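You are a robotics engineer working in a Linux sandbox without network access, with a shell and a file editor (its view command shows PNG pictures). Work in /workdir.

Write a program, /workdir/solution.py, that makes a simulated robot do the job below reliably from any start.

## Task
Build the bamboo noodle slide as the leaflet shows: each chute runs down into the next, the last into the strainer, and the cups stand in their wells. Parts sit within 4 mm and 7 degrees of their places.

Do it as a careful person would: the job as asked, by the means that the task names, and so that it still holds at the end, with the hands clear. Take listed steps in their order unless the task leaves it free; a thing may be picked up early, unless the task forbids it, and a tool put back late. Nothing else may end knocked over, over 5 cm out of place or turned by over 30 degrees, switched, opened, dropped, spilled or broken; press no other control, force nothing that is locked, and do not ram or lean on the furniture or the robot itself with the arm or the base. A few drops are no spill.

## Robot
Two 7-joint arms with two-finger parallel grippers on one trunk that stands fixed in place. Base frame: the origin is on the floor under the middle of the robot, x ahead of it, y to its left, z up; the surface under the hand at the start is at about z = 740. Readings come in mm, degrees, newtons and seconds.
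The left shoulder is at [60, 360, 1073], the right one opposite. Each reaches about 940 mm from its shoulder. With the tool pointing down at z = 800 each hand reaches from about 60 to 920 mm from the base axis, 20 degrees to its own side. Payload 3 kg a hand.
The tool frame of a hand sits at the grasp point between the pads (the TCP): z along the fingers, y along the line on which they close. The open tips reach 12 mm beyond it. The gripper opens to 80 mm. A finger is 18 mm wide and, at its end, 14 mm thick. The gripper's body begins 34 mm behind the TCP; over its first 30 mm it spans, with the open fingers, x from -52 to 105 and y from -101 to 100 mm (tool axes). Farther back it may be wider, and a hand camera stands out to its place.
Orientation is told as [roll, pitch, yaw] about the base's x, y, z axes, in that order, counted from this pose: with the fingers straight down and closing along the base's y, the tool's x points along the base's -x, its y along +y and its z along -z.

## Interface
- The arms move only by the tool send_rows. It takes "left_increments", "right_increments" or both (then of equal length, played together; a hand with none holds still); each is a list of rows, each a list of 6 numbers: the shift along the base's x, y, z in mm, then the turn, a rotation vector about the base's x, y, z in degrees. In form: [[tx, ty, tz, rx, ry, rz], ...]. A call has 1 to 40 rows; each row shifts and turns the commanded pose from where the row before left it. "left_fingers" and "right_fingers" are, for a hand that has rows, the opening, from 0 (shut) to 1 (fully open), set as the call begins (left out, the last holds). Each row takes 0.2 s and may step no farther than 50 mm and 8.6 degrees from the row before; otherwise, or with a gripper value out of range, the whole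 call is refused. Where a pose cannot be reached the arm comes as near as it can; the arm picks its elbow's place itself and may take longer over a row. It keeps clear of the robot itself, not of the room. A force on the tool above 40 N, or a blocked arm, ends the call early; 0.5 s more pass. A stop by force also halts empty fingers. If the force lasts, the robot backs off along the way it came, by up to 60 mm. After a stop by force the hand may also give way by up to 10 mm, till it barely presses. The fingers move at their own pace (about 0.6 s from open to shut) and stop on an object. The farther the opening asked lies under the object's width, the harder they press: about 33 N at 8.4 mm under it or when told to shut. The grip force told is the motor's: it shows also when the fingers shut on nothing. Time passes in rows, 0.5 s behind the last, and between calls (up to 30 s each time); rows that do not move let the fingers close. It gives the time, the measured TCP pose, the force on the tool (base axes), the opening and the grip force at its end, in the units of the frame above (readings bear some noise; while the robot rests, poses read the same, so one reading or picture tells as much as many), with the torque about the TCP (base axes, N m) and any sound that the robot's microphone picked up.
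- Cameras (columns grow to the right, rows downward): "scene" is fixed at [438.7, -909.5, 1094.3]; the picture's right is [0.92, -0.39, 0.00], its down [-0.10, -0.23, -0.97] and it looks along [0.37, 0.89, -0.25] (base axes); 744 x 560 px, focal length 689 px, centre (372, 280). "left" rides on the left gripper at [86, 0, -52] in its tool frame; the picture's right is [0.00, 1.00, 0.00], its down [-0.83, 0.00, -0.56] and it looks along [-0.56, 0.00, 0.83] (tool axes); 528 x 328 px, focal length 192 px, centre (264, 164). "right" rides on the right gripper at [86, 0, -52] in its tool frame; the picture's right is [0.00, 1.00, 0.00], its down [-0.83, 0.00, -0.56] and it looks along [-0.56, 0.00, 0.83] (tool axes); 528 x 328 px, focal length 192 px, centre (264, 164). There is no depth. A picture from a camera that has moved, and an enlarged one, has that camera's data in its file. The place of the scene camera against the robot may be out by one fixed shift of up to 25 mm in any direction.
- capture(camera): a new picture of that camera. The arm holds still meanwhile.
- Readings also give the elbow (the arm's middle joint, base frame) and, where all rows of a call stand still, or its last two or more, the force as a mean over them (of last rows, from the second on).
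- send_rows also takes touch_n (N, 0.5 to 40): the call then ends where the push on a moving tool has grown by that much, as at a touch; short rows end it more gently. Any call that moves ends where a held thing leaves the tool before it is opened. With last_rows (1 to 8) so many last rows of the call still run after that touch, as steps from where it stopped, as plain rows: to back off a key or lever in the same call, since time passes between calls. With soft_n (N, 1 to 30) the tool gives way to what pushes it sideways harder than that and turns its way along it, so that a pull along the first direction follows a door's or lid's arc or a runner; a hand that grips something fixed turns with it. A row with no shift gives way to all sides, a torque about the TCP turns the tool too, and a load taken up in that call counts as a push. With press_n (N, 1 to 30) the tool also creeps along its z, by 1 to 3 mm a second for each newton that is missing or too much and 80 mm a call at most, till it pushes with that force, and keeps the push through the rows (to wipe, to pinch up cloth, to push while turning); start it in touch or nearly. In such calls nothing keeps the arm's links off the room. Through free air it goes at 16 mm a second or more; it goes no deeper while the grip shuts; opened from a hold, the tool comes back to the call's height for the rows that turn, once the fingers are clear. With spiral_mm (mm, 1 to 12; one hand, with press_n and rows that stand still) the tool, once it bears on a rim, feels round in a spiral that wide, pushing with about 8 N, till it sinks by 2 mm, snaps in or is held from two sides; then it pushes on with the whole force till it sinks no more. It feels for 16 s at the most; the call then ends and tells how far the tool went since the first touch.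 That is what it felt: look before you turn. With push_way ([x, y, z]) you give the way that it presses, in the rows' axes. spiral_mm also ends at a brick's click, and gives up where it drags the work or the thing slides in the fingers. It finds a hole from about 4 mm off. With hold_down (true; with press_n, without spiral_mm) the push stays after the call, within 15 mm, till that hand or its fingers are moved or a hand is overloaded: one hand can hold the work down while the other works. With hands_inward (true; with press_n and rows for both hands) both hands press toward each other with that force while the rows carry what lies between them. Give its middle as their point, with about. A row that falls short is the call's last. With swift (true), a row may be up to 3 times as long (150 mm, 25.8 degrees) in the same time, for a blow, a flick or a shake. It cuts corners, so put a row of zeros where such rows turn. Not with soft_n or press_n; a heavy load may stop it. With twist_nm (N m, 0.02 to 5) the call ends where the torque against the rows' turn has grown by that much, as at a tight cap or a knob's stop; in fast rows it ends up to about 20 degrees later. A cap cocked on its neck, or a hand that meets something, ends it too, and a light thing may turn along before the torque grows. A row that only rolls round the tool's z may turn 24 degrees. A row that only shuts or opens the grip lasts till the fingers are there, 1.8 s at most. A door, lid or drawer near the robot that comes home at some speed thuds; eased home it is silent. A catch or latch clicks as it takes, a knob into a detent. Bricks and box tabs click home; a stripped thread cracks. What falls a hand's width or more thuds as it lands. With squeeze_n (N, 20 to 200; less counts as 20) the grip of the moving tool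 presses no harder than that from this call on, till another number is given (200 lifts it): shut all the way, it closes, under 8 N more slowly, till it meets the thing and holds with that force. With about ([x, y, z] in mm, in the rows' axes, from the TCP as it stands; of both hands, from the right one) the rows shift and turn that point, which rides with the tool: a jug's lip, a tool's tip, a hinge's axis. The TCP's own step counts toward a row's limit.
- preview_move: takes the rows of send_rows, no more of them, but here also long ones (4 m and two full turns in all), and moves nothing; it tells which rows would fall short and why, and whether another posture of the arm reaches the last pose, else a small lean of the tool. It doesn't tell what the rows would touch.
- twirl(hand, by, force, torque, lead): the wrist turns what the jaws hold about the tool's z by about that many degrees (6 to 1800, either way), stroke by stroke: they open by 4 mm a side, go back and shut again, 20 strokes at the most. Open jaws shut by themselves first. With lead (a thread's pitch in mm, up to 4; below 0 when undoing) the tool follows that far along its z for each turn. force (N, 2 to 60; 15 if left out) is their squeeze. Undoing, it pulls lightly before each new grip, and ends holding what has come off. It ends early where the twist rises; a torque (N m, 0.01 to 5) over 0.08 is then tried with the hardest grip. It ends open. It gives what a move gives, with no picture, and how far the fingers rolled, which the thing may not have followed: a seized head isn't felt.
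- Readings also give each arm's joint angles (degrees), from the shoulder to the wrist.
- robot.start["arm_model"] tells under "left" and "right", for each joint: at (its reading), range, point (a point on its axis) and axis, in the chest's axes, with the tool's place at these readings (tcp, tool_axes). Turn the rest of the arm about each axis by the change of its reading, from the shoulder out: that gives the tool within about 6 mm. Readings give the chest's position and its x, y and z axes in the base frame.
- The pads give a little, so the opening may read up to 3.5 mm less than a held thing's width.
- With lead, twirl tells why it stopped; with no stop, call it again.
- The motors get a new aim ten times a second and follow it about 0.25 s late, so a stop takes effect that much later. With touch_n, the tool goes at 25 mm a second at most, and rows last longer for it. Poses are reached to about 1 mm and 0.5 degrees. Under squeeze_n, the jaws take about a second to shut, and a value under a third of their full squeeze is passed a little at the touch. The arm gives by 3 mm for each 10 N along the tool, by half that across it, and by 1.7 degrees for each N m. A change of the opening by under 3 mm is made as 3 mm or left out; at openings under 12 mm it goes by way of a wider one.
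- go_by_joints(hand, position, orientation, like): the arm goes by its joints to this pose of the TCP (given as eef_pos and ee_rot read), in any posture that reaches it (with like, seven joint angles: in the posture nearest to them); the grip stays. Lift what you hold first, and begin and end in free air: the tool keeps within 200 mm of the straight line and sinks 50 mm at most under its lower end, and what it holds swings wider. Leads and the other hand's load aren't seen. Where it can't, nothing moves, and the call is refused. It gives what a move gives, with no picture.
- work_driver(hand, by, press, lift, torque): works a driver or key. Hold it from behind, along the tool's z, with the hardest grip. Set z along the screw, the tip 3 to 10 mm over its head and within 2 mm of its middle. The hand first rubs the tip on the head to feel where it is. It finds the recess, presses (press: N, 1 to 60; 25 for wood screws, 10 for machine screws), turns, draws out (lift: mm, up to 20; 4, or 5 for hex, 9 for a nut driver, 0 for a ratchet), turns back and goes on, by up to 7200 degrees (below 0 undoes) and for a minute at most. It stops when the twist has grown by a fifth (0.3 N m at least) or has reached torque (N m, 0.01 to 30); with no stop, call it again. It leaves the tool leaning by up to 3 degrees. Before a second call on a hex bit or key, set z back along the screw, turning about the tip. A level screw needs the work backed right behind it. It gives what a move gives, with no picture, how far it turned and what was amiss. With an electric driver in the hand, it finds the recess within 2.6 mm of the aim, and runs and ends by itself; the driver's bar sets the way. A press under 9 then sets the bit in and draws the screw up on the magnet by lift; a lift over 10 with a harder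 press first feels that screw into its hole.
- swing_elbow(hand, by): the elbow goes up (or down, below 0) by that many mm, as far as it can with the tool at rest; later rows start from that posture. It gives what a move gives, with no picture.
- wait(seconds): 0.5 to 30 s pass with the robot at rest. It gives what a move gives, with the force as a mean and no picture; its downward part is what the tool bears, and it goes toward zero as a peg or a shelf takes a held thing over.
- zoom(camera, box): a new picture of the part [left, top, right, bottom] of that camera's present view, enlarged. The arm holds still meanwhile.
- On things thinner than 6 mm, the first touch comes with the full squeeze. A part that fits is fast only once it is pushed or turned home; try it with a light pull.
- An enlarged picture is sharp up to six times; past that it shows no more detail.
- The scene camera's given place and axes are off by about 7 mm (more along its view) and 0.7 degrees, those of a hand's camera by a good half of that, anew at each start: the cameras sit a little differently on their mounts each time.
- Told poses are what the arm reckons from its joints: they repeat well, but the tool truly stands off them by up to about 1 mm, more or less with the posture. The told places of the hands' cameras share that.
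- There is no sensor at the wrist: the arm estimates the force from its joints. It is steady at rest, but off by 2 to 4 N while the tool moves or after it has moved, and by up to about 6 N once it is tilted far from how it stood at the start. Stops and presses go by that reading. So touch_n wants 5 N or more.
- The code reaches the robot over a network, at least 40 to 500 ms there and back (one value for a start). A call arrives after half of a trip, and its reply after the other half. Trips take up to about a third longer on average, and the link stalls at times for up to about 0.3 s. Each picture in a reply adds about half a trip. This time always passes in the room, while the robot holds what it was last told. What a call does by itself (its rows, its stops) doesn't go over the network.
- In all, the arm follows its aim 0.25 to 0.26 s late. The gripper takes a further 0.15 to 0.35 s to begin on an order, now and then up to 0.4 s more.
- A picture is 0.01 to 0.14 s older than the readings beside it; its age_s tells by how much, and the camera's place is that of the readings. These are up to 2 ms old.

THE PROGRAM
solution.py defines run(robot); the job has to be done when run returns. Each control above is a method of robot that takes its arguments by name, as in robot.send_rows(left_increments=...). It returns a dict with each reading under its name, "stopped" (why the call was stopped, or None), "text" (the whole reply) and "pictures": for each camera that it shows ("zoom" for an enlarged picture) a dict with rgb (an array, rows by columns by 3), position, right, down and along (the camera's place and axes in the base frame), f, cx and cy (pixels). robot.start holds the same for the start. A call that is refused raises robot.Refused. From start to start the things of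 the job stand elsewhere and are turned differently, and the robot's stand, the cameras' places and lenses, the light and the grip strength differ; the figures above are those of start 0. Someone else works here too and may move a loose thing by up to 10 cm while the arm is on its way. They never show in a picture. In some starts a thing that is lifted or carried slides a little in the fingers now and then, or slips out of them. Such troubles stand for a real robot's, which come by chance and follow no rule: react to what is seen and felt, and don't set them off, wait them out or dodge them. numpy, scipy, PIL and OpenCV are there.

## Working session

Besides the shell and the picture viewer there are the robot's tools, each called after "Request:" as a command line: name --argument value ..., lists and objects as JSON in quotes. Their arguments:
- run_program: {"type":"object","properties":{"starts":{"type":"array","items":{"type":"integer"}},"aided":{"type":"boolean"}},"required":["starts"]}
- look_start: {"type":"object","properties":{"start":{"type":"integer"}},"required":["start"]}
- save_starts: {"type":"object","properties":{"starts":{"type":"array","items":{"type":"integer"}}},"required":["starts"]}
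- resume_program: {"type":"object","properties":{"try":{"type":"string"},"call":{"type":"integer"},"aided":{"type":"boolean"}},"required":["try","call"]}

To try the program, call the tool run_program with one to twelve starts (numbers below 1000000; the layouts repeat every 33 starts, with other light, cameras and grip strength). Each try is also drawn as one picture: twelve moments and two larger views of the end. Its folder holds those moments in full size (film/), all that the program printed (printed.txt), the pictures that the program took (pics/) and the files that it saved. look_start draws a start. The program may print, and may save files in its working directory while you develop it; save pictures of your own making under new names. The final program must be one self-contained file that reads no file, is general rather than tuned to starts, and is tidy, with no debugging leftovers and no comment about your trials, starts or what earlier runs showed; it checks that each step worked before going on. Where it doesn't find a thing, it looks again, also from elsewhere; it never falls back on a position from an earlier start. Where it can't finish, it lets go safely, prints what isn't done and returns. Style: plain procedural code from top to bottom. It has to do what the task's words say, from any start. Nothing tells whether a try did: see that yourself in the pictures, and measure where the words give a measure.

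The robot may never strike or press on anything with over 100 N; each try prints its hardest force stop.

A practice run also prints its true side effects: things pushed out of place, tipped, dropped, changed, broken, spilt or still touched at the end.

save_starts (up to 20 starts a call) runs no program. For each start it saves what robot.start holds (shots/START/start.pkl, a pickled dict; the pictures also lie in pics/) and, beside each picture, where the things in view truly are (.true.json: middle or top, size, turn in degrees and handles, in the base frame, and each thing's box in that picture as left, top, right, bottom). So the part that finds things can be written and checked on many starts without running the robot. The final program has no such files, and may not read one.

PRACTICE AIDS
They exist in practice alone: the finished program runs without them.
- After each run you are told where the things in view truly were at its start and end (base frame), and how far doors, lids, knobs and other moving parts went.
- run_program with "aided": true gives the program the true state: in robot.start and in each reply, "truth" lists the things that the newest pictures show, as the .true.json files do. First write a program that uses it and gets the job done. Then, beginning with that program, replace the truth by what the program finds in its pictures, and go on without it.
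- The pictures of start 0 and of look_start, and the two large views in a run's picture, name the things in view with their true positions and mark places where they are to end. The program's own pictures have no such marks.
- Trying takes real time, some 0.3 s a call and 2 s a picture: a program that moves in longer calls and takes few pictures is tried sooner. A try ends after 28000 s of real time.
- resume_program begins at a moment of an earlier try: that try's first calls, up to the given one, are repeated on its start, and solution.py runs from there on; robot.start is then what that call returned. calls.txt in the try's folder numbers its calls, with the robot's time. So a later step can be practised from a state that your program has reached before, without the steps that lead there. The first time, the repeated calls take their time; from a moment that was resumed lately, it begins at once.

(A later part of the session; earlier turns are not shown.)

```bash
cd /workdir; cat src/c_vision.py
```

```text
# ---------------------------------------------------------------- pictures

def view_of(picture, mount, shake, blinds):
    """A picture with what is needed to read it. Pictures from one standpoint share their shake."""
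    left, _, right = np.linalg.svd(np.c_[picture["right"], picture["down"], picture["along"]])
    image = cv2.GaussianBlur(np.asarray(picture["rgb"], np.float32), (0, 0), 0.8)
    return dict(told=frame(picture["position"], left @ right), mount=mount, shake=shake, f=picture["f"],
                centre=np.array([picture["cx"] - 0.5, picture["cy"] - 0.5]), size=np.array(image.shape[1::-1]),
                logs=np.log(image + 12), blinds=blinds)


def lens_of(view):
    """The true pose of the camera: the told one, with its mount's error and this standpoint's own."""
    return nudged(view["told"] @ frame(view["mount"][:3], turn(view["mount"][3:])), view["shake"])


def project(view, points):
    seen = carry(inverse(lens_of(view)), points)
    depth = np.maximum(seen[..., 2:], 1e-3)
    pixels = seen[..., :2] / depth * view["f"] + view["centre"]
    inside = (depth[..., 0] > 15) & (pixels > 3).all(-1) & (pixels < view["size"] - 4).all(-1)
    return pixels, depth[..., 0], inside


def hidden(points, eye, bodies, margin=-0.25):
    """Which points lie behind one of the convex bodies, seen from the eye."""
    covered = np.zeros(len(points), bool)
    rays = points - eye
    lengths = np.linalg.norm(rays, axis=1)
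    for pose, body in bodies:
        middle = carry(pose, body["middle"]) - eye
        along = np.clip(rays @ middle / lengths ** 2, 0, 1)
        near = ~covered & (np.linalg.norm(rays * along[:, None] - middle, axis=1) < body["radius"] + margin + 1)
        if near.any():
            normals = body["planes"][:, :3] @ pose[:3, :3].T
            offsets = body["planes"][:, 3] - normals @ pose[:3, 3] - margin
            at_point, at_eye = points[near] @ normals.T + offsets, normals @ eye + offsets
            crossing = at_point / np.where(at_point == at_eye, 1e-9, at_point - at_eye)
            enters = np.where(at_point > 0, np.where(at_eye > 0, 2, crossing), 0).max(1)
            leaves = np.where((at_eye > 0) & (at_point <= 0), crossing, 1).min(1)
            covered[near] = enters < leaves
    return covered


def bodies_of(things):
    return [(thing["pose"], body) for thing in things for body in MODELS[thing["kind"]]["solids"]]


def visible_edges(thing, view, others):
    """The thing's edge samples that this view should show, in the thing's own frame."""
    shape, pose, eye = MODELS[thing["kind"]], thing["pose"], lens_of(view)[:3, 3]
    edges = shape["edges"].copy()
    if lean_of(pose) > 20:
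        edges[hidden(carry(pose, edges[:, :3] + 2 * edges[:, 6:9]), eye, bodies_of([thing])), 9] = ANY
    walls = [barrel_edges(wall, carry(inverse(pose), eye)) for wall in shape["walls"]]
    edges = np.vstack([edges] + [samples[seen] for samples, seen in walls])
    edges = edges[project(view, carry(pose, edges[:, :3]))[2]]
    if len(edges):
        edges = edges[~hidden(carry(pose, edges[:, :3]), eye, bodies_of([thing]))]
    if len(edges):
        points = carry(pose, edges[:, :3])
        around = bodies_of([other for other in others if other is not thing])
        edges = edges[~(hidden(points, eye, around) | hidden(points, eye, view["blinds"], 1.5))]
    return edges


def measure_edges(view, edges, span):
    """For edge samples in the base frame: how far off the picture's edge is (pixels), its contrast,
    and the pixels that a sample moves across itself for each mm along the base's axes."""
    lens = lens_of(view)
    pixels, depth, _ = project(view, edges[:, :3])
    sheet = np.cross(edges[:, :3] - lens[:3, 3], edges[:, 3:6])
    sheet *= np.where((sheet * edges[:, 6:9]).sum(1) < 0, -1, 1)[:, None]
    normal = sheet @ lens[:3, :2]
    length = np.maximum(np.linalg.norm(normal, axis=1, keepdims=True), 1e-6)
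    normal, gain = normal / length, sheet / length * (view["f"] / depth)[:, None]
    reach = int(np.clip(span * view["f"] / np.median(depth), 3, 40))
    steps = np.arange(-reach - 1, reach + 2)
    profile = 0
    for aside in (-1.3, 0, 1.3):
        path = (pixels + aside * normal[:, ::-1] * (1, -1))[:, None] + steps[None, :, None] * normal[:, None]
        profile = profile + cv2.remap(view["logs"], path.astype(np.float32), None, cv2.INTER_LINEAR,
                                      borderMode=cv2.BORDER_REPLICATE) / 3
    light = np.exp(profile)
    slope = np.linalg.norm(light[:, 2:] - light[:, :-2], axis=2)
    change = profile[:, 2:] - profile[:, :-2]
    fitting = (change * TINTS[edges[:, 9].astype(int)][:, None]).sum(2) >= 0
    peak = np.zeros(slope.shape, bool)
    peak[:, 1:-1] = (slope[:, 1:-1] >= slope[:, 2:]) & (slope[:, 1:-1] >= slope[:, :-2])
    contrast = np.linalg.norm(change, axis=2) * (peak & fitting)
    merit = np.sqrt(np.minimum(contrast, 0.5)) * np.exp(-2.0 * (steps[1:-1] / reach) ** 2)
    best, rows = merit.argmax(1).clip(1, 2 * reach - 1), np.arange(len(edges))
    before, top, after = slope[rows, best - 1], slope[rows, best], slope[rows, best + 1]
    between = np.clip(0.5 * (before - after) / np.minimum(before - 2 * top + after, -1e-6), -0.5, 0.5)
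    return steps[1:-1][best] + between, contrast[rows, best], gain


def adjust(groups, views, others, spans, shake=None, mount=None):
    """Fits poses to the pictures' edges, searching the given spans (mm) in turn. Each group is a list of
    things that move as one, a frame to move them in, and how far they may be off in it (6 values).
    The cameras' shakes and mounts are fitted too if their leeway is given."""
    shakes = list({id(view["shake"]): view["shake"] for view in views}.values()) if shake is not None else []
    mounts = list({id(view["mount"]): view["mount"] for view in views}.values()) if mount is not None else []
    slot = {id(values): 6 * (len(groups) + k) for k, values in enumerate(shakes + mounts)}
    leeway = np.concatenate([group[2] for group in groups] + [shake] * len(shakes) + [mount] * len(mounts))
    moved = np.concatenate([np.zeros(6 * len(groups))] + shakes + mounts)
    around = list({id(thing): thing for thing in others + [t for group in groups for t in group[0]]}.values())
    for count, span in enumerate(spans):
        if count % 3 == 0:
            shown = [(k, thing, view, visible_edges(thing, view, around))
                     for k, group in enumerate(groups) for thing in group[0] for view in views]
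        weights, pull = np.diag(1 / leeway ** 2), -moved / leeway ** 2
        for k, thing, view, edges in shown:
            if len(edges) < 6:
                continue
            edges, lens = placed(thing["pose"], edges), lens_of(view)
            miss, contrast, gain = measure_edges(view, edges, span)
            rates = np.zeros((len(edges), len(moved)))
            rates[:, 6 * k:][:, :6] = leverage(edges[:, :3], gain, groups[k][1])
            if shakes:
                rates[:, slot[id(view["shake"])]:][:, :6] = -leverage(edges[:, :3], gain, frame(lens[:3, 3]))
            if mounts:
                rates[:, slot[id(view["mount"])]:][:, :6] = -leverage(edges[:, :3], gain, lens)
            scale = np.maximum(0.7, 0.4 * span * np.linalg.norm(gain, axis=1))
            trust = np.clip(contrast / 0.12 - 0.25, 0, 1) / ((1 + (miss / scale) ** 2) * np.maximum(scale, 1.2)) ** 2
            weights += rates.T @ (rates * trust[:, None])
            pull += rates.T @ (trust * miss)
        step = np.linalg.solve(weights, pull)
        moved += step
        for k, (things, pivot, _) in enumerate(groups):
            motion = pivot @ nudged(np.eye(4), step[6 * k:][:6]) @ inverse(pivot)
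            for thing in things:
                thing["pose"] = motion @ thing["pose"]
        for values in shakes + mounts:
            values += step[slot[id(values)]:][:6]


def leverage(points, gain, pivot):
    """Pixels that edge samples move for each mm along, and each degree about, the pivot's axes."""
    return np.c_[gain @ pivot[:3, :3], np.radians(np.cross(points - pivot[:3, 3], gain)) @ pivot[:3, :3]]


def support(thing, views, others, within=0.7, plain=False):
    """The share of the thing's visible, tinted edges that the pictures bear out, and their number."""
    hits = count = 0
    for view in views:
        edges = visible_edges(thing, view, others)
        edges = edges[(edges[:, 9] != ANY) | plain]
        if len(edges) >= 6:
            miss, contrast, gain = measure_edges(view, placed(thing["pose"], edges), 2 * within)
            hits += ((np.abs(miss) < np.maximum(1.0, within * np.linalg.norm(gain, axis=1))) & (contrast > 0.06)).sum()
            count += len(edges)
    return hits / max(count, 1), count


# ---------------------------------------------------------------- searching

def clues_of(view, table):
    """Maps of each tint against the table's colour, and of its edges in eight directions."""
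    if "clues" not in view:
        pixels, _, inside = project(view, block(range(580, 1000, 20), range(-440, 460, 20), [table]))
        columns, rows = pixels[inside].round().astype(int).T
        plain = view["logs"][rows, columns] if inside.sum() > 30 else view["logs"].reshape(-1, 3)
        tinted = (view["logs"] - np.median(plain, axis=0)) @ TINTS[1:].T
        colours = np.clip(tinted / np.float32([0.35, 0.35, 0.45, 0.6, 0.4, 0.35]), 0, 1)
        colours[..., DARK - 1] = 1 - colours[..., BRIGHT - 1]
        across, down = (cv2.Sobel(tinted, cv2.CV_32F, *order, scale=0.25) for order in ((1, 0), (0, 1)))
        slope, heading = np.hypot(across, down), np.arctan2(down, across)
        strength = np.clip(slope / np.float32([0.22, 0.22, 0.2, 0.25, 0.2, 0.12]), 0, 1)
        edges = [(255 * strength * np.clip(4 * np.cos(heading - k * np.pi / 4) - 2.7, 0, 1)).astype(np.uint8)
                 for k in range(8)]
        free = np.ones(view["size"][::-1], np.uint8)
        for pose, body in view["blinds"][:4]:
            corners = project(view, carry(pose, body["corners"]))[0].astype(np.int32)
            cv2.fillConvexPoly(free, cv2.convexHull(corners), 0)
        view["clues"] = dict(colours=cv2.dilate((255 * colours).astype(np.uint8), np.ones((3, 3))),
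                             free=cv2.erode(free, np.ones((5, 5))), edges={0: np.stack(edges)})
    return view["clues"]


def widened(clues, reach):
    """The edge maps spread by so many pixels to all sides, and the stride at which they are kept."""
    stride = (reach + 3) // 2
    if reach not in clues["edges"]:
        kernel, first = np.ones((2 * reach + 1, 2 * reach + 1)), (stride - 1) // 2
        layers = [cv2.dilate(layer, kernel)[first::stride, first::stride] for layer in clues["edges"][0]]
        clues["edges"][reach] = np.pad(np.stack(layers), ((0, 0), (0, 1), (0, 1), (0, 0)))
    return clues["edges"][reach], stride


def look_up(view, clues, points):
    """Rows and columns of points in the camera's frame, and which of them are in plain sight."""
    depth = np.maximum(points[..., 2], 1)
    columns = (points[..., 0] / depth * view["f"] + view["centre"][0] + 0.5).astype(np.int32)
    rows = (points[..., 1] / depth * view["f"] + view["centre"][1] + 0.5).astype(np.int32)
    seen = (depth > 15) & (columns >= 0) & (rows >= 0) & (columns < view["size"][0]) & (rows < view["size"][1])
    rows, columns = rows * seen, columns * seen
    return rows, columns, seen & (clues["free"][rows, columns] > 0)


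def likeness(kind, poses, views, table, slack=0.0):
    """For many poses at once, how well the colours fit, or with a slack (mm) how well the edges do."""
    if len(poses) > 3000:
        return np.concatenate([likeness(kind, part, views, table, slack) for part in np.array_split(poses, 2)])
    marks = MODELS[kind]["marks" if slack else "spots" if poses[0, 2, 2] > 0.8 else "flanks"].astype(np.float32)
    tints = marks[:, 9 if slack else 3].astype(int) - 1
    total, count = np.zeros(len(poses)), np.zeros(len(poses))
    for view in views:
        clues = clues_of(view, table)
        local = (inverse(lens_of(view)) @ poses).astype(np.float32)
        axes = local[:, :3, :3].transpose(0, 2, 1)
        points = marks[:, :3] @ axes + local[:, None, :3, 3]
        if slack:
            sheet = np.cross(points, marks[:, 3:6] @ axes)
            sheet /= np.linalg.norm(sheet, axis=2, keepdims=True) + 1e-6
            points += sheet * marks[:, 10:]
            sheet *= np.sign((sheet * (marks[:, 6:9] @ axes)).sum(2, keepdims=True) - marks[:, 10:])
        rows, columns, seen = look_up(view, clues, points)
        if not seen.any():
            continue
        if slack:
            maps, stride = widened(clues, int(min(slack * view["f"] / np.median(points[..., 2][seen]) + 0.3, 12)))
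            heading = np.round(np.arctan2(sheet[..., 1], sheet[..., 0]) * 4 / np.pi).astype(int) % 8
            values = maps[heading, rows // stride, columns // stride, tints]
        else:
            values = clues["colours"][rows, columns, tints]
        total += (values * seen).sum(1) / 255
        count += seen.sum(1)
    return total / (count + 0.4 * len(marks))


def polish(kind, pose, pivot, leeway, views, table, slacks, tries=200):
    """Random search round a pose, moved in the pivot's frame, narrowing as it goes."""
    chance = np.random.default_rng(0)
    for k, slack in enumerate(slacks):
        steps = chance.normal(size=(tries, 6)) * leeway * 0.6 ** k
        steps[0] = 0
        motions = np.tile(np.eye(4), (tries, 1, 1))
        motions[:, :3, :3], motions[:, :3, 3] = Rotation.from_rotvec(np.radians(steps[:, 3:])).as_matrix(), steps[:, :3]
        poses = pivot @ motions @ inverse(pivot) @ pose
        scores = likeness(kind, poses, views, table, slack) + 0.3 * likeness(kind, poses, views, table)
        pose = poses[scores.argmax()]
    return pose, scores.max()


def candidates(kind, rest, places, views, table, most):
    """The likeliest poses for a thing that rests in the given way on one of the places."""
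    shape, large, fallen = MODELS[kind], MODELS[kind]["radius"] > 150, lean_of(rest) > 20
    round_ = shape["symmetry"] <= 90 and abs(rest[2, 2]) > 0.99
    yaws = [0] if round_ else range(-60, 61, 6) if kind == "leaflet" else range(0, 360, 6 if large else 12)
    poses = []
    for yaw in yaws:
        turned = np.tile(upright(0, 0, 0, yaw) @ rest, (len(places), 1, 1))
        turned[:, :3, 3] += places
        scores = likeness(kind, turned, views, table)
        order = np.argsort(-scores)[:3000 if round_ or kind == "leaflet" else 600]
        poses.append(turned[order[(scores[order] > 0.35) | large]])
    poses = np.concatenate(poses)
    if not len(poses):
        return []
    slack = 10.0 if large else 3.6
    scores = likeness(kind, poses, views, table, slack) + 0.3 * likeness(kind, poses, views, table)
    middles = poses[:, :3, :3] @ shape["middle"] + poses[:, :3, 3]
    leeway = np.array([slack, slack, 4 * fallen, 6 * fallen, 6 * fallen, 0 if round_ else 3 if large else 6])
    found = []
    while len(found) < most and scores.max() > 0.3:
        best = scores.argmax()
        found.append(polish(kind, poses[best], frame(middles[best]), leeway, views, table,
                            (slack, 0.7 * slack, 1.5, 1), 600 if fallen else 200))
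        same_way = (poses[:, :3, :3] * poses[best, :3, :3]).sum((1, 2)) > 2
        scores[(np.linalg.norm(middles - middles[best], axis=1) < 7 * slack) & same_way] = 0
    return sorted(found, key=lambda entry: -entry[1])
```

```bash
cd /workdir; cat src/d_plan.py
```

```text
# ---------------------------------------------------------------- the leaflet's steps and the map

STEPS = ([("tub", "tub", "board", upright(*TUB_WELL, WELL_FLOOR)), ("strainer", "strainer", "tub", upright(0, 0, 11.2))]
         + [("cup %d" % (k + 1), "cup", "board", upright(*well, WELL_FLOOR)) for k, well in enumerate(CUP_WELLS)]
         + [(name, name, "board", upright(*place, BOARD_TOP)) for name, place in zip(POSTS, PEG_PLACES)]
         + [("chute %d" % (k + 1), "chute", name, upright(0, 0, POSTS[name] - PEG, yaw))
            for k, (name, yaw) in enumerate(zip(POSTS, (180, -90, 0, 0)))]
         + [("spout", "spout", "post 5", upright(0, 0, POSTS["post 5"] - PEG))])
STEPS = {name: dict(kind=kind, base=base, seat=seat) for name, kind, base, seat in STEPS}
PARTS = {step["kind"]: sum(other["kind"] == step["kind"] for other in STEPS.values()) for step in STEPS.values()}
world = {}


def new_thing(kind, pose, lost=False):
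    """An entry of the map. Its step is the one that it has fulfilled; a lost thing keeps its last pose."""
    return dict(kind=kind, pose=pose, step=None, lost=lost, sought=False, failed=[], moves=0)


def present():
    return [thing for thing in world["things"] if not thing["lost"]]


def missing():
    return [thing for thing in world["things"] if thing["lost"]]


def loose_parts():
    return [thing for thing in present() if thing["step"] is None and thing["kind"] in PARTS]


def is_done(name):
    return any(thing["step"] == name for thing in present())


def seat_of(name):
    """Where the part of this step belongs, with the board where it is now."""
    return world["board"]["pose"] if name == "board" else seat_of(STEPS[name]["base"]) @ STEPS[name]["seat"]


def skin_of(thing):
    return carry(thing["pose"], MODELS[thing["kind"]]["skin"])


def middle_of(thing):
    return carry(thing["pose"], MODELS[thing["kind"]]["middle"])


def is_standing(thing):
    return lean_of(thing["pose"]) < 4 and abs(thing["pose"][2, 3] - world["table"]) < 4


def over_board(points, margin=0):
    return (np.abs(carry(inverse(world["board"]["pose"]), points)[:, :2]) < (190 + margin, 98.5 + margin)).all(1)


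# ---------------------------------------------------------------- reach and room

STANDOFF = 45.0
HOVER = 24.0
AMPLE = 30.0
STEEPEST = -0.45


def posture(hand, tool):
    """Where the wrist and the elbow will be for this tool pose, how far the arm is stretched, and how
    far the last joint is turned toward the robot's middle."""
    shoulder, axis = world["shoulders"][hand], tool[:3, 2]
    flange = tool[:3, 3] - 207 * axis
    inward = (shoulder - flange) * (1, 1, 0.5)
    offset = unit(inward - (inward @ axis) * axis)
    wrist = flange + 88 * offset
    stretch = np.linalg.norm(wrist - shoulder)
    along = (wrist - shoulder) / stretch
    middle = min((stretch ** 2 + 326.6 ** 2 - 392.8 ** 2) / (2 * stretch), 326.0)
    elbow = shoulder + middle * along + np.sqrt(326.6 ** 2 - middle ** 2) * unit((0, 0, 1) - along[2] * along)
    twist = SIDE[hand] * np.degrees(np.arctan2(-offset @ tool[:3, 1], offset @ tool[:3, 0]))
    return wrist, elbow, stretch, (twist + 135) % 360 - 135


def strain(hand, tool, farthest=715.0):
    """How awkward a tool pose is for an arm: infinite where it cannot take it."""
    wrist, elbow, stretch, twist = posture(hand, tool)
    drop = np.degrees(np.arcsin(unit(elbow - wrist)[2])) + 12
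    outward = unit((wrist - world["shoulders"][hand]) * (1, 1, 0))
    bend = 90 - drop - np.degrees(np.arctan2(tool[:3, 2] @ outward, -tool[2, 2]))
    if not (330 < stretch < farthest and -107 < twist < 197 and bend > -15 and tool[2, 2] < STEEPEST):
        return np.inf
    return max(0, stretch - 675) / 25 + max(0, stretch - 705) / 2 + max(0, 15 - bend) / 25 + max(0, abs(twist - 45) - 125) / 40


def cloud(parts):
    """Sets of points as one, sorted from the top down."""
    points = np.vstack(parts + [np.zeros((1, 3))])
    return points[np.argsort(-points[:, 2])]


def surroundings(*without):
    """The surface points of everything on the table but the given things."""
    return cloud([skin_of(thing) for thing in world["things"] if all(thing is not other for other in without)])


def gap(bodies, points, floor=True):
    """The least distance from convex bodies to the points, the table and the board, up to AMPLE."""
    least = AMPLE
    for pose, body in bodies:
        corners = carry(pose, body["corners"])
        low, high = corners.min(0) - least, corners.max(0) + least
        near = points[:np.searchsorted(-points[:, 2], -low[2])]
        near = near[((near > low) & (near < high)).all(1)]
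        if len(near):
            normals = body["planes"][:, :3] @ pose[:3, :3].T
            least = min(least, (near @ normals.T + body["planes"][:, 3] - normals @ pose[:3, 3]).max(1).min())
        if floor and low[2] < world["table"] + BOARD_TOP:
            local = carry(inverse(world["board"]["pose"]), corners)
            least = min(least, corners[:, 2].min() - world["table"], (np.abs(local) - (190, 98.5, BOARD_TOP)).max(1).min())
    return least


def room(hand, tool, opening, points, load=None):
    """The least distance from the hand, the forearm and the load (kind and pose in the tool) to anything."""
    bodies = [(tool, body) for body in fingers_at(opening) + HAND]
    if load is not None:
        bodies += [(tool @ load[1], body) for body in MODELS[load[0]]["solids"]]
    wrist, elbow, _, _ = posture(hand, tool)
    near = points[:np.searchsorted(-points[:, 2], 70 + AMPLE - wrist[2])] - wrist
    forearm = elbow - wrist
    along = np.clip(near @ forearm / (forearm @ forearm), 0, 1)
    arm = np.linalg.norm(near - along[:, None] * forearm, axis=1).min(initial=np.inf) - 70
    return min(gap(bodies, points), arm, wrist[2] - 70 - world["table"])


def backed(tool, distance):
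    return tool @ frame((0, 0, -distance))


def raised(pose, height):
    return shifted(pose, (0, 0, height))


def grip_fits(kind, grip):
    """Whether the open hand gets to this grip without touching the part itself."""
    if "fits" not in grip:
        skin, bodies = cloud([MODELS[kind]["skin"]]), fingers_at(grip["opening"]) + HAND
        grip["fits"] = all(gap([(backed(grip["tool"], back), body) for body in bodies], skin, False) > 1
                           for back in (0, 12, 25))
    return grip["fits"]


def access(hand, tool, opening, points):
    """What it costs to come in along the fingers and to leave upward with the part, or the reverse."""
    cost = strain(hand, tool)
    if cost == np.inf:
        return cost
    ways = [backed(tool, STANDOFF), raised(tool, HOVER + 8), backed(tool, STANDOFF / 2)]
    cost, least = max(cost, strain(hand, ways[0]), strain(hand, ways[1])), AMPLE
    for pose in [tool] + ways:
        if cost < np.inf and least > 2.5:
            least = min(least, room(hand, pose, opening, points))
    return cost + max(0, 14 - least) ** 2 / 32 if least > 2.5 else np.inf


def grip_costs(kind, pose, points, *partners):
    """For each hand and family of grips, the cost of each heading on a part at this pose. Given other
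    such costs, only the families that serve there are weighed."""
    points = points[np.linalg.norm(points[:, :2] - pose[:2, 3], axis=1) < 330 + 2 * MODELS[kind]["radius"]]
    costs = {hand: [np.full(len(family), np.inf) for family in GRIPS[kind]] for hand in HANDS}
    for hand in HANDS:
        for row, family in enumerate(GRIPS[kind]):
            if not partners or any(partner[hand][row].min() < np.inf for partner in partners):
                for column, grip in enumerate(family):
                    tool = pose @ grip["tool"]
                    if tool[2, 2] < STEEPEST and grip_fits(kind, grip):
                        costs[hand][row][column] = grip["cost"] / 2 + access(hand, tool, grip["opening"], points)
    return costs


def lowest(costs):
    return min(row.min() for hand in HANDS for row in costs[hand])


def hardship(kind, pose, points):
    """The cost of the best grip on a part at this pose, or of the first one that is easy."""
    least = np.inf
    for grip in (grip for family in GRIPS[kind] for grip in family):
        for hand in HANDS:
            if least > 2 and grip_fits(kind, grip):
                least = min(least, grip["cost"] / 2 + access(hand, pose @ grip["tool"], grip["opening"], points))
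    return least


def best_move(thing, takes, goal, gives):
    """The best grip that serves both at the thing's place and at the goal, or at one as good as the goal."""
    best, symmetry = dict(cost=np.inf), MODELS[thing["kind"]]["symmetry"]
    for hand in HANDS:
        for family, taking, giving in zip(GRIPS[thing["kind"]], takes[hand], gives[hand]):
            headings = np.array([grip["heading"] for grip in family])
            turns = headings[None, :] - headings[:, None]
            swings = np.abs((turns + yaw_of(goal) - yaw_of(thing["pose"]) + 180) % 360 - 180)
            costs = taking[:, None] + giving[None, :] + swings / 250
            if symmetry:
                costs[turns % symmetry != 0] = np.inf
            for k, grip in enumerate(family):
                costs[k] += sum(3 if failed is grip else 1.5 * is_alike(failed, grip)
                                for used, failed in thing["failed"] if used == hand)
            first, second = np.unravel_index(costs.argmin(), costs.shape)
            if costs[first, second] < best["cost"]:
                best = dict(cost=costs[first, second], hand=hand, thing=thing, grip=family[first],
                            goal=goal @ upright(0, 0, 0, turns[first, second]), step=None)
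    return best


def is_alike(grip, other):
    return (grip["tool"][:3, :3] * other["tool"][:3, :3]).sum() > 2.8


def free_spots(thing, rest, shun=()):
    """Poses on the open table where the thing could be set down, the handiest first."""
    shape, points, found = MODELS[thing["kind"]], surroundings(thing), []
    any_way = shape["symmetry"] < 360 and abs(rest[2, 2]) > 0.99
    for x, y in block((600, 630, 670, 720, 780, 850), range(-455, 500, 35), [0])[:, :2]:
        for yaw in [yaw_of(world["board"]["pose"])] if any_way else range(0, 360, 45):
            pose = upright(x, y, world["table"], yaw) @ rest
            skin = carry(pose, shape["skin"][::5])
            if skin[:, 0].min() > 555 and not over_board(skin, 12).any():
                around = gap([(pose, body) for body in shape["solids"]], points, False)
                crowd = sum(max(0, 190 - np.linalg.norm(place - (x, y))) for place in shun)
                if around > 14:
                    found.append((abs(y + 20) / 150 + (x - 600) / 150 + (AMPLE - around) / 10 + crowd / 40, pose))
    return [pose for _, pose in sorted(found, key=lambda entry: entry[0])]


def move_aside(thing, takes, gives=None, shun=(), rest=np.eye(4), ahead=None):
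    """A move to a free spot of the table. Given the costs at a goal, to a spot from which that can be
    reached; given points that lie ahead, to a spot that they will not shut in."""
    points, best, tried = surroundings(thing), dict(cost=np.inf), 0
    for spot in free_spots(thing, rest, shun)[:150] if lowest(takes) < np.inf else []:
        there = grip_costs(thing["kind"], spot, points, takes)
        move = best_move(thing, takes, spot, there)
        if move["cost"] < np.inf and gives is not None:
            there = grip_costs(thing["kind"], spot, points, gives)
            move["cost"] += best_move(dict(thing, pose=spot, failed=[]), there, spot, gives)["cost"]
        if move["cost"] < np.inf and ahead is not None:
            move["cost"] += hardship(thing["kind"], spot, ahead)
        tried += move["cost"] < np.inf
        if move["cost"] + 0.1 * tried < best["cost"]:
            best = move
        if tried >= (5 if best["cost"] < 6 else 15):
            break
    return best


def make_room(thing, poses):
    """A move that takes away a loose part which hinders the hand at the thing's place or at its goal."""
    places = [pose[:2, 3] for pose in poses]
    near = [other for other in loose_parts() if other is not thing
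            and min(np.linalg.norm(middle_of(other)[:2] - place) for place in places) < 300]

    def hardship_without(others):
        return sum(hardship(thing["kind"], pose, surroundings(thing, *others)) for pose in poses)

    now = hardship_without([])
    if hardship_without(near) + 2 < now:
        ranks = [(hardship_without([other]), np.linalg.norm(middle_of(other)[:2] - places[0])
                  - 2 * MODELS[other["kind"]]["radius"], k) for k, other in enumerate(near)]
        for then, _, k in sorted(ranks):
            if near[k]["moves"] < 3 and (then + 1.5 < now or now == np.inf):
                move = move_aside(near[k], grip_costs(near[k]["kind"], near[k]["pose"], surroundings(near[k])), shun=places)
                if move["cost"] < np.inf:
                    return move
    return dict(cost=np.inf)


def tidy_move(thing):
    """The next move toward standing a fallen or stray part on the table: at once, by way of laying it
    down turned or on its side, or first making room."""
    kind = thing["kind"]
    takes = grip_costs(kind, thing["pose"], surroundings(thing))
    move = move_aside(thing, takes)
    if move["cost"] > 9 and MODELS[kind]["rests"] and lean_of(thing["pose"]) > 30:
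        standing = {hand: [np.array([grip["cost"] / 2 if grip["tool"][2, 2] < -0.55 else np.inf for grip in family])
                           for family in GRIPS[kind]] for hand in HANDS}
        for rest in MODELS[kind]["rests"][:2]:
            detour = move_aside(thing, takes, standing, rest=rest) if abs(rest[2, 2]) < 0.5 else move
            if detour["cost"] + 2 * thing["moves"] < move["cost"]:
                move = detour
    return move if move["cost"] < np.inf else make_room(thing, [thing["pose"]])


def building_move(name):
    """The next move toward this step: a part straight to its place, by way of a spot on the table,
    or first making room."""
    kind, goal, options = STEPS[name]["kind"], seat_of(name), []
    for thing in loose_parts():
        if thing["kind"] == kind and lean_of(thing["pose"]) < 30:
            takes, gives = (grip_costs(kind, pose, surroundings(thing)) for pose in (thing["pose"], goal))
            options.append((dict(best_move(thing, takes, goal, gives), step=name), thing, takes, gives))
    best = min((option[0] for option in options), key=lambda move: move["cost"], default=dict(cost=np.inf))
    if best["cost"] < 4.5 or not options:
        return best
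    _, thing, takes, gives = min(options, key=lambda option: lowest(option[2]))
    if lowest(takes) + lowest(gives) > 5:
        clearing = make_room(thing, [thing["pose"], goal])
        if clearing["cost"] + 4 < best["cost"]:
            return clearing
    if lowest(gives) < np.inf:
        detour = move_aside(thing, takes, gives)
        if detour["cost"] + 3 + 2 * thing["moves"] < best["cost"]:
            return detour
    return best


def next_move(name):
    """What to move next: fallen parts first, then any part that this step would shut in, then the step's."""
    for thing in loose_parts():
        move = dict(cost=np.inf) if is_standing(thing) or thing["moves"] > 6 else tidy_move(thing)
        if move["cost"] < np.inf:
            return move
    move = building_move(name)
    if move["cost"] < np.inf and move["step"]:
        fixed = [skin_of(thing) for thing in present() if thing["step"] or thing["kind"] not in PARTS]
        ahead = cloud(fixed + [carry(seat_of(name), MODELS[STEPS[name]["kind"]]["skin"])])
        for thing in loose_parts():
            then = 0 if thing is move["thing"] or thing["moves"] > 3 else hardship(thing["kind"], thing["pose"], ahead)
            if then > 5 and hardship(thing["kind"], thing["pose"], cloud(fixed)) + 1.5 < then:
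                takes = grip_costs(thing["kind"], thing["pose"], surroundings(thing))
                rescue = move_aside(thing, takes, ahead=ahead)
                rescue = rescue if rescue["cost"] < np.inf else make_room(thing, [thing["pose"]])
                if rescue["cost"] < np.inf:
                    return rescue
    return move


# ---------------------------------------------------------------- paths

def tool_of(numbers):
    """The tool pose for a place, a lean about the turned x and y axes, and a turn about the vertical."""
    return frame(numbers[:3], turn((0, 0, numbers[5])) @ turn((numbers[3], numbers[4], 0)) @ DOWN)


def numbers_of(hand, tool):
    """The reverse of tool_of, with the turn counted as the arm's last joint can take it."""
    _, _, z, w = Rotation.from_matrix(tool[:3, :3] @ DOWN).as_quat()
    spin = np.degrees(2 * np.arctan2(z, w))
    lean = turn_of(turn((0, 0, -spin)) @ tool[:3, :3] @ DOWN)
    outward = tool[:3, 3] - world["shoulders"][hand]
    expected = np.degrees(np.arctan2(outward[1], outward[0])) - SIDE[hand] * posture(hand, tool)[3]
    return np.r_[tool[:3, 3], lean[:2], spin + 360 * round((expected - spin) / 360)]


def length_of(a, b):
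    return max(np.linalg.norm(b[:3] - a[:3]), 3.0 * np.linalg.norm(b[3:] - a[3:]))


def route(hand, start, end, opening, points, load):
    """Waypoints of a free path between two tool poses, or None, and the margin that it keeps."""
    ends = [numbers_of(hand, start), numbers_of(hand, end)]
    slack = [room(hand, pose, opening, points, load) for pose in (start, end)]
    farthest = max(711.0, posture(hand, start)[2] + 1, posture(hand, end)[2] + 1)
    chance, known = np.random.default_rng(1), {}

    def free(a, b, margin):
        key = (margin, a.tobytes(), b.tobytes())
        if key not in known:
            count = int(length_of(a, b) / 14) + 2
            known[key] = True
            for share in sorted(np.linspace(0, 1, count)[1:], key=lambda share: (share * 4.3 + 0.3) % 1):
                numbers = a + share * (b - a)
                tool = tool_of(numbers)
                needed = min([margin] + [least - 1.5 + 0.08 * length_of(numbers, at) for least, at in zip(slack, ends)])
                awkward = strain(hand, tool, farthest) == np.inf and length_of(numbers, ends[0]) > 60
                if awkward or room(hand, tool, opening, points, load) < needed:
                    known[key] = False
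                    break
        return known[key]

    def way_out(numbers, rise, back, aside, height, righted):
        inward = unit((world["shoulders"][hand] - numbers[:3]) * (1, 1, 0))
        above = numbers + (0, 0, rise, 0, 0, 0)
        clear = above + np.r_[back * inward + aside * np.cross(inward, (0, 0, 1)), 0, 0, 0]
        clear[2] = max(clear[2], height)
        clear[3:5] *= 1 - righted
        return [above, clear]

    base = max(ends[0][2], ends[1][2])
    paths = [ends]
    for height in base + np.arange(0, 330, 30.0):
        for backs in ((0, 0), (130, 0), (0, 130), (130, 130)):
            ways = [way_out(at, height - at[2], back, 0, height, 0) for at, back in zip(ends, backs)]
            paths.append([ends[0]] + ways[0] + ways[1][::-1] + [ends[1]])
    for _ in range(350):
        height = base + chance.uniform(-40, 260)
        ways = [way_out(at, chance.choice((0.0, 30.0, 60.0, 110.0, 170.0)), chance.uniform(0, 330), chance.uniform(-140, 140),
                        height, chance.choice((0, 1)) * (load is None)) for at in ends]
        paths.append([ends[0]] + ways[0] + ways[1][::-1] + [ends[1]])
    paths = [[path[0]] + [b for a, b in zip(path, path[1:]) if length_of(a, b) > 1e-6] for path in paths]
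    paths.sort(key=lambda path: sum(length_of(a, b) + 25 for a, b in zip(path, path[1:])))
    for margin in (26, 14, 6, 2.5):
        for path in paths:
            if all(free(a, b, margin) for a, b in zip(path, path[1:])):
                return path, margin
    return None, 0
```

```bash
cd /workdir; sed -n 1,330p src/e_act.py
```

```text
# ---------------------------------------------------------------- moving

PARKING = {hand: tool_of(np.array([660, 510 * SIDE[hand], 1075, 0, -25, -80.0 * SIDE[hand]])) for hand in HANDS}
EASY_JOINTS = [-15, 15, 0, 100, 0, 60, -100]


def other_hand(hand):
    return HANDS[hand == "left"]


def tool_now(hand):
    reading = world["reading"]
    axes = Rotation.from_euler("xyz", reading[hand + "_ee_rot"], degrees=True).as_matrix()
    return frame(reading[hand + "_eef_pos"], axes @ DOWN)


def opening_now(hand):
    return world["reading"][hand + "_opening"]


def is_near(pose, other, shift, angle):
    off = difference(pose, other)
    return np.linalg.norm(off[:3]) < shift and np.linalg.norm(off[3:]) < angle


def is_at(hand, tool, shift, angle):
    return is_near(tool_now(hand), tool, shift, angle)


def send(hand, poses, **options):
    """Leads the commanded pose through the given poses, a row each; False if something stopped it."""
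    for first in range(0, len(poses), 40):
        chain = [world["aims"][hand]] + poses[first:first + 40]
        rows = [difference(after, before).tolist() for before, after in zip(chain, chain[1:])]
        world["reading"] = world["robot"].send_rows(**{hand + "_increments": rows}, **options)
        world["aims"][hand] = chain[-1]
        if world["reading"]["stopped"]:
            start, way = chain[1][:3, 3], unit(chain[-1][:3, 3] - chain[1][:3, 3])
            on_line = frame(start + way * (way @ (tool_now(hand)[:3, 3] - start)), chain[-1][:3, :3])
            world["aims"][hand] = on_line if "touch_n" in options else tool_now(hand)
            world["doubt"] |= "touch_n" not in options
            break
    if not is_at(hand, world["aims"][hand], 3.5, 2):
        world["aims"][hand] = tool_now(hand)
    return not world["reading"]["stopped"]


def poses_between(a, b, pace):
    turning = np.linalg.norm(b[3:5] - a[3:5]) + abs(b[5] - a[5])
    count = max(1, int(np.ceil(max(np.linalg.norm(b[:3] - a[:3]) / pace, turning / min(7.5, pace / 3)))))
    return [tool_of(a + (b - a) * k / count) for k in range(1, count + 1)]


def glide(hand, tool, pace=15.0, **options):
    """A short straight move."""
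    a, b = numbers_of(hand, world["aims"][hand]), numbers_of(hand, tool)
    b[5] = a[5] + (b[5] - a[5] + 180) % 360 - 180
    return send(hand, poses_between(a, b, pace) + [tool] * ("touch_n" not in options), **options)


def feel_to(hand, start, end, point, pace, touch):
    """Goes to start and from there to end by touch, making up for what a point of the tool was off at start."""
    if not glide(hand, start) or not (is_at(hand, start, 2.5, 2) or glide(hand, start) and is_at(hand, start, 4, 2)):
        return False
    off = carry(start, point) - carry(tool_now(hand), point)
    off *= np.linalg.norm(off) > 0.6
    count = int(np.linalg.norm(end[:3, 3] - start[:3, 3]) / pace) + 1
    poses = [shifted(start, off + (end[:3, 3] - start[:3, 3]) * k / count) for k in range(count + 1)]
    return send(hand, poses, touch_n=touch)


def set_fingers(hand, opening):
    if abs(opening - opening_now(hand)) > 1.5:
        send(hand, [world["aims"][hand]], **{hand + "_fingers": opening / 80})


def travel(hand, tool, load=None):
    """Goes to a pose by a free path, the slower the tighter that is."""
    held = None if load is None else (load["kind"], load["hold"])
    path, margin = route(hand, world["aims"][hand], tool, opening_now(hand), surroundings(load), held)
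    if path is None:
        return False
    pace = 18 if margin < 10 else 38 if load is None else 30
    poses = [pose for a, b in zip(path, path[1:]) for pose in poses_between(a, b, pace) + [tool_of(b)] * 2]
    if not send(hand, poses or [tool]):
        return False
    return is_at(hand, tool, 3.5, 2) or is_at(hand, tool, 15, 6) and glide(hand, tool) and is_at(hand, tool, 3.5, 2)


def climb(hand):
    """Takes the hand straight up, above anything that may stand where it is not known to."""
    here = world["aims"][hand]
    for back in (0, 40, 80):
        above = raised(backed(here, back), max(0, 1040 - backed(here, back)[2, 3]))
        if strain(hand, above) < np.inf and room(hand, above, opening_now(hand), surroundings()) > 10:
            return travel(hand, above)
    return False


def is_contorted(hand):
    joints = world["reading"][hand + "_joint angles"]
    return max(abs(joints[0]), abs(joints[2])) > 70 or abs(joints[4]) > 100


def park(hand):
    """Takes an arm back to its own side, from where its camera watches the board."""
    if not is_at(hand, PARKING[hand], 10, 10) and not travel(hand, PARKING[hand]):
        if not (climb(hand) and travel(hand, PARKING[hand])):
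            return False
    set_fingers(hand, 80)
    if is_contorted(hand):
        robot, reading = world["robot"], world["reading"]
        try:
            world["reading"] = robot.go_by_joints(hand=hand, position=reading[hand + "_eef_pos"],
                                                  orientation=reading[hand + "_ee_rot"], like=EASY_JOINTS)
            world["aims"][hand] = tool_now(hand)
        except robot.Refused:
            pass
    return True


# ---------------------------------------------------------------- looking

SHAKE = np.array([0.3, 0.3, 0.3, 0.05, 0.05, 0.05])
MOUNT = np.array([4, 4, 4, 0.5, 0.5, 0.5])
STANDING = np.array([4, 4, 0.6, 0.15, 0.15, 6])
ANYHOW = np.array([5, 5, 2, 3, 3, 6])
TABLE = (545, 1100, -560, 630)
LOOKOUTS = dict(left=[(700, 330, 1070, 0, 0, 0), (590, 90, 1070, 0, 0, 35),
                      (720, 290, 1080, -4, -14, -75), (750, 200, 1070, 0, 30, -180)],
                right=[(600, -110, 1030, 0, 0, -25), (640, -330, 1040, 0, 0, 0),
                       (700, -330, 1030, 0, 0, 80), (750, -220, 1020, 0, 30, 180)])


def look(hand, *subjects, whole=True):
    """A whole picture from the hand's camera, and an enlarged one of each set of points."""
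    robot, shake, camera = world["robot"], np.zeros(6), world["cameras"][hand]
    replies = [robot.capture(camera=hand)] if whole else []
    for points in subjects:
        pixels, _, inside = project(dict(camera, told=tool_now(hand) @ camera["told"]), points)
        if inside.sum() >= 3:
            low, high = pixels[inside].min(0) - 5, pixels[inside].max(0) + 5
            half = camera["size"] * np.clip(((high - low) / camera["size"]).max(), 1 / 6, 1) / 2
            middle = np.clip((low + high) / 2, half, camera["size"] - half)
            if half[0] < 0.42 * camera["size"][0] or not whole:
                replies.append(robot.zoom(camera=hand, box=np.r_[middle - half, middle + half].tolist()))
    other = other_hand(hand)
    blinds = [(tool_now(hand), body) for body in fingers_at(opening_now(hand)) + [PALM]]
    blinds += [(tool_now(other), body) for body in fingers_at(opening_now(other)) + HAND]
    return [view_of(next(iter(reply["pictures"].values())), camera["mount"], shake, blinds) for reply in replies]


def wide_ones(views):
    return [view for view in views if view["f"] < 1.1 * min(other["f"] for other in views)]


def assembly():
    """The board and what is built on it, as one group to fit."""
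    built = [thing for thing in present() if thing["step"] is not None]
    return built, frame(world["board"]["pose"][:3, 3]), np.array([3, 3, 0.7, 0.1, 0.1, 1])


def nearest_like(goal, thing):
    """Of the poses that are as good as the goal for this part, the one turned most like the part."""
    symmetry = MODELS[thing["kind"]]["symmetry"] or 0.001
    return goal @ upright(0, 0, 0, symmetry * round(yaw_of(inverse(goal) @ thing["pose"]) / symmetry))


def fit_loose(thing, views, loyalty=0.0):
    """Fits a loose thing. A standing post is also fitted by the way its square peg is turned, and keeps to
    the known turn unless another fits better by more than the loyalty. Other round things keep theirs,
    or when they lie are counted as lying on their x axis."""
    before, others = thing["pose"], [other for other in present() if other is not thing]
    adjust([([thing], frame(middle_of(thing)), STANDING if is_standing(thing) else ANYHOW)], views, others,
           (4, 3, 2, 1.5, 1, 1))
    pose, symmetry = thing["pose"], MODELS[thing["kind"]]["symmetry"]
    if symmetry < 360 and abs(pose[2, 2]) < 0.8:
        thing["pose"] = pose @ upright(0, 0, 0, np.degrees(np.arctan2(-pose[2, 1], -pose[2, 0])))
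    elif symmetry == 0:
        thing["pose"] = nearest_like(pose, dict(thing, pose=before))
    elif symmetry == 90:
        trials = []
        for yaw in range(0, 90, 15):
            trial = dict(thing, pose=pose @ upright(0, 0, 0, yaw))
            adjust([([trial], frame(pose[:3, 3]), np.array([0.3, 0.3, 0.2, 0.03, 0.03, 10]))], views, others,
                   (1.5, 1.2, 1, 0.8, 0.6, 0.5))
            trials.append((support(trial, views, others, 0.3, True)[0] + loyalty * (yaw == 0), trial["pose"]))
        thing["pose"] = nearest_like(max(trials, key=lambda entry: entry[0])[1], dict(thing, pose=before))


def is_borne_out(thing, views):
    share, count = support(thing, views, present())
    return share > 0.45 and count > 30


def check_seat(name, thing, views):
    """Whether the pictures show the part sitting in its place; if so, it has fulfilled that step."""
    thing.update(step=None, pose=nearest_like(seat_of(name), thing))
    adjust([([thing], frame(thing["pose"][:3, 3]), np.array([2, 2, 2, 1, 1, 2])), assembly()], views, present(),
           (4, 3, 2, 1.5, 1, 1))
    if is_borne_out(thing, views) and is_near(thing["pose"], nearest_like(seat_of(name), thing), 3, 5):
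        thing["step"] = name
    return thing["step"] == name


def check_map(views):
    """Marks the things in plain view as lost if they are not where they were. True if all is as it was."""
    unchanged = True
    for thing in present():
        distance = np.linalg.norm(middle_of(thing) - lens_of(views[0])[:3, 3])
        sharp = [view for view in views if distance < 2.2 * view["f"]]
        if thing["kind"] != "leaflet" and "hold" not in thing and sharp:
            share, count = support(thing, sharp[:1], present(), max(1.6, distance / 200))
            if count >= 40 and share < 0.3:
                thing["lost"], unchanged = True, False
    if world["board"]["lost"]:
        for thing in assembly()[0]:
            thing["lost"] = True
    return unchanged


# ---------------------------------------------------------------- finding

def places_in(area, pitch=6):
    """A grid on the table, or on the board where that is known to lie."""
    low, high = np.maximum(area[::2], TABLE[::2]), np.minimum(area[1::2], TABLE[1::2])
    places = block(np.arange(low[0], high[0], pitch), np.arange(low[1], high[1], pitch), [world["table"]])
    if pitch < 10:
        places[:, 2] += BOARD_TOP * over_board(places)
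    return places.reshape(-1, 3)


def area_round(place, reach):
    return place[0] - reach, place[0] + reach, place[1] - reach, place[1] + reach


def overlaps(thing, others):
    """Whether the thing would stand where one of the others is."""
    points = [carry(other["pose"], MODELS[other["kind"]]["skin"] * (scale, scale, 1))
              for other in others for scale in ((1, 0.7) if other["kind"] in PARTS else (1,))]
    return gap([(thing["pose"], body) for body in MODELS[thing["kind"]]["solids"]], cloud(points), False) < -4


def find_board(views, calibrating):
    """Finds the board, and with it the height of the table and the errors of the cameras' mounts."""
    places = places_in((600, 1000, -300, 300), 16)
    for pose, _ in candidates("board", np.eye(4), places, wide_ones(views), world["table"], 3)[:2]:
        trial = new_thing("board", pose)
        for values in [view[key] for view in views for key in ("mount", "shake")] if calibrating else []:
            values[:] = 0
        adjust([([trial], frame(pose[:3, 3]), np.array([20, 20, 0.4, 0.01, 0.01, 5]))], views, [],
               (10, 10, 8, 6, 5, 4, 3, 2, 1.5, 1, 1), SHAKE, MOUNT if calibrating else None)
        if support(trial, views, [])[0] > (0.6 if calibrating else 0.4):
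            world["board"].update(pose=trial["pose"], lost=False, step="board")
            world["table"] = trial["pose"][2, 3]
            return True
    return False


def suspects(views, area, fallen):
    """Poses in the area that lost things may have, standing or also fallen, each with its merit, the best first."""
    wides, table, found = wide_ones(views), world["table"], []
    for kind in sorted({thing["kind"] for thing in missing()} - {"board"}):
        shape, places, guesses = MODELS[kind], places_in(area, 6 if kind in PARTS else 16), []
        for rest in [np.eye(4)] + shape["rests"] * fallen:
            guesses += candidates(kind, rest, places, wides, table, 5 if lean_of(rest) > 1 else 2 * PARTS.get(kind, 1) + 4)
        strays = [polish(kind, thing["pose"], frame(middle_of(thing)), np.full(6, 7.0), wides, table, (5, 4, 3, 2, 1.5, 1), 700)
                  for thing in missing() if fallen and thing["kind"] == kind and kind in PARTS]
        for k, (pose, score) in enumerate(guesses + strays):
            trial = new_thing(kind, pose)
            if score > 0.4:
                leeway = STANDING * (2, 2, 0.1, 0.1, 0.1, 1) if is_standing(trial) and k < len(guesses) else ANYHOW
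                adjust([([trial], frame(middle_of(trial)), leeway)], wides, present(), (3, 2, 1.5, 1.5))
                share, count = support(trial, wides, present(), 1.0 if kind in PARTS else 1.5)
                if not overlaps(trial, present() if k < len(guesses) else loose_parts()):
                    found.append((score + share * count / (count + 30) + POSTS.get(kind, 0) / 1500, trial))
    return sorted(found, key=lambda entry: -entry[0])


def restore(trial):
    """Puts a lost thing of this kind back on the map."""
    lost = [thing for thing in missing() if thing["kind"] == trial["kind"]]
    thing = min(lost, key=lambda thing: np.linalg.norm(middle_of(thing) - middle_of(trial)))
    thing.update(pose=trial["pose"], step=trial["step"], lost=False, sought=False)


def is_wanted(kind):
    return any(thing["kind"] == kind for thing in missing())


def identify(views, area, fallen):
    """Looks in the pictures for the lost things, first in their places on the board, then in the area."""
    if world["board"]["lost"] and not find_board(views, False):
        return
    for name, step in STEPS.items():
        if is_wanted(step["kind"]) and is_done(step["base"]) and not is_done(name):
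            trial = new_thing(step["kind"], seat_of(name))
            if likeness(step["kind"], trial["pose"][None], wide_ones(views), world["table"]) > 0.25:
                if check_seat(name, trial, views):
                    restore(trial)
    taken = []
    for merit, trial in suspects(views, area, fallen):
        if merit > 0.95 and is_wanted(trial["kind"]) and not overlaps(trial, taken):
            if trial["kind"] in PARTS:
                fit_loose(trial, views)
            if trial["kind"] not in PARTS or is_borne_out(trial, views):
                restore(trial)
                taken.append(trial)


def lookout(hand, numbers, *subjects):
    """Takes pictures from a standpoint over the table, raised as far as it takes to be clear."""
    for rise in range(0, 240, 30):
        tool = tool_of(np.array(numbers, float) + (-rise / 2, 0, rise, 0, 0, 0))
        if strain(hand, tool) < np.inf and room(hand, tool, 80, surroundings()) >= AMPLE:
            if travel(hand, tool):
                set_fingers(hand, 80)
                return look(hand, *subjects)
            break
    return []


def examine(hand, place):
    """Looks at a place closely from up to three sides, and identifies what is there."""
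    camera, views, spins = world["cameras"][hand]["told"], [], []
    for distance, lean, spin in block((250, 310, 390), (15, -10, -30), (0, -60, -120, -180, 50)):
        axes = tool_of(np.array([0, 0, 0, 0, lean, spin * SIDE[hand]]))[:3, :3]
        tool = frame(place - axes @ carry(camera, (0, 0, distance)), axes)
```

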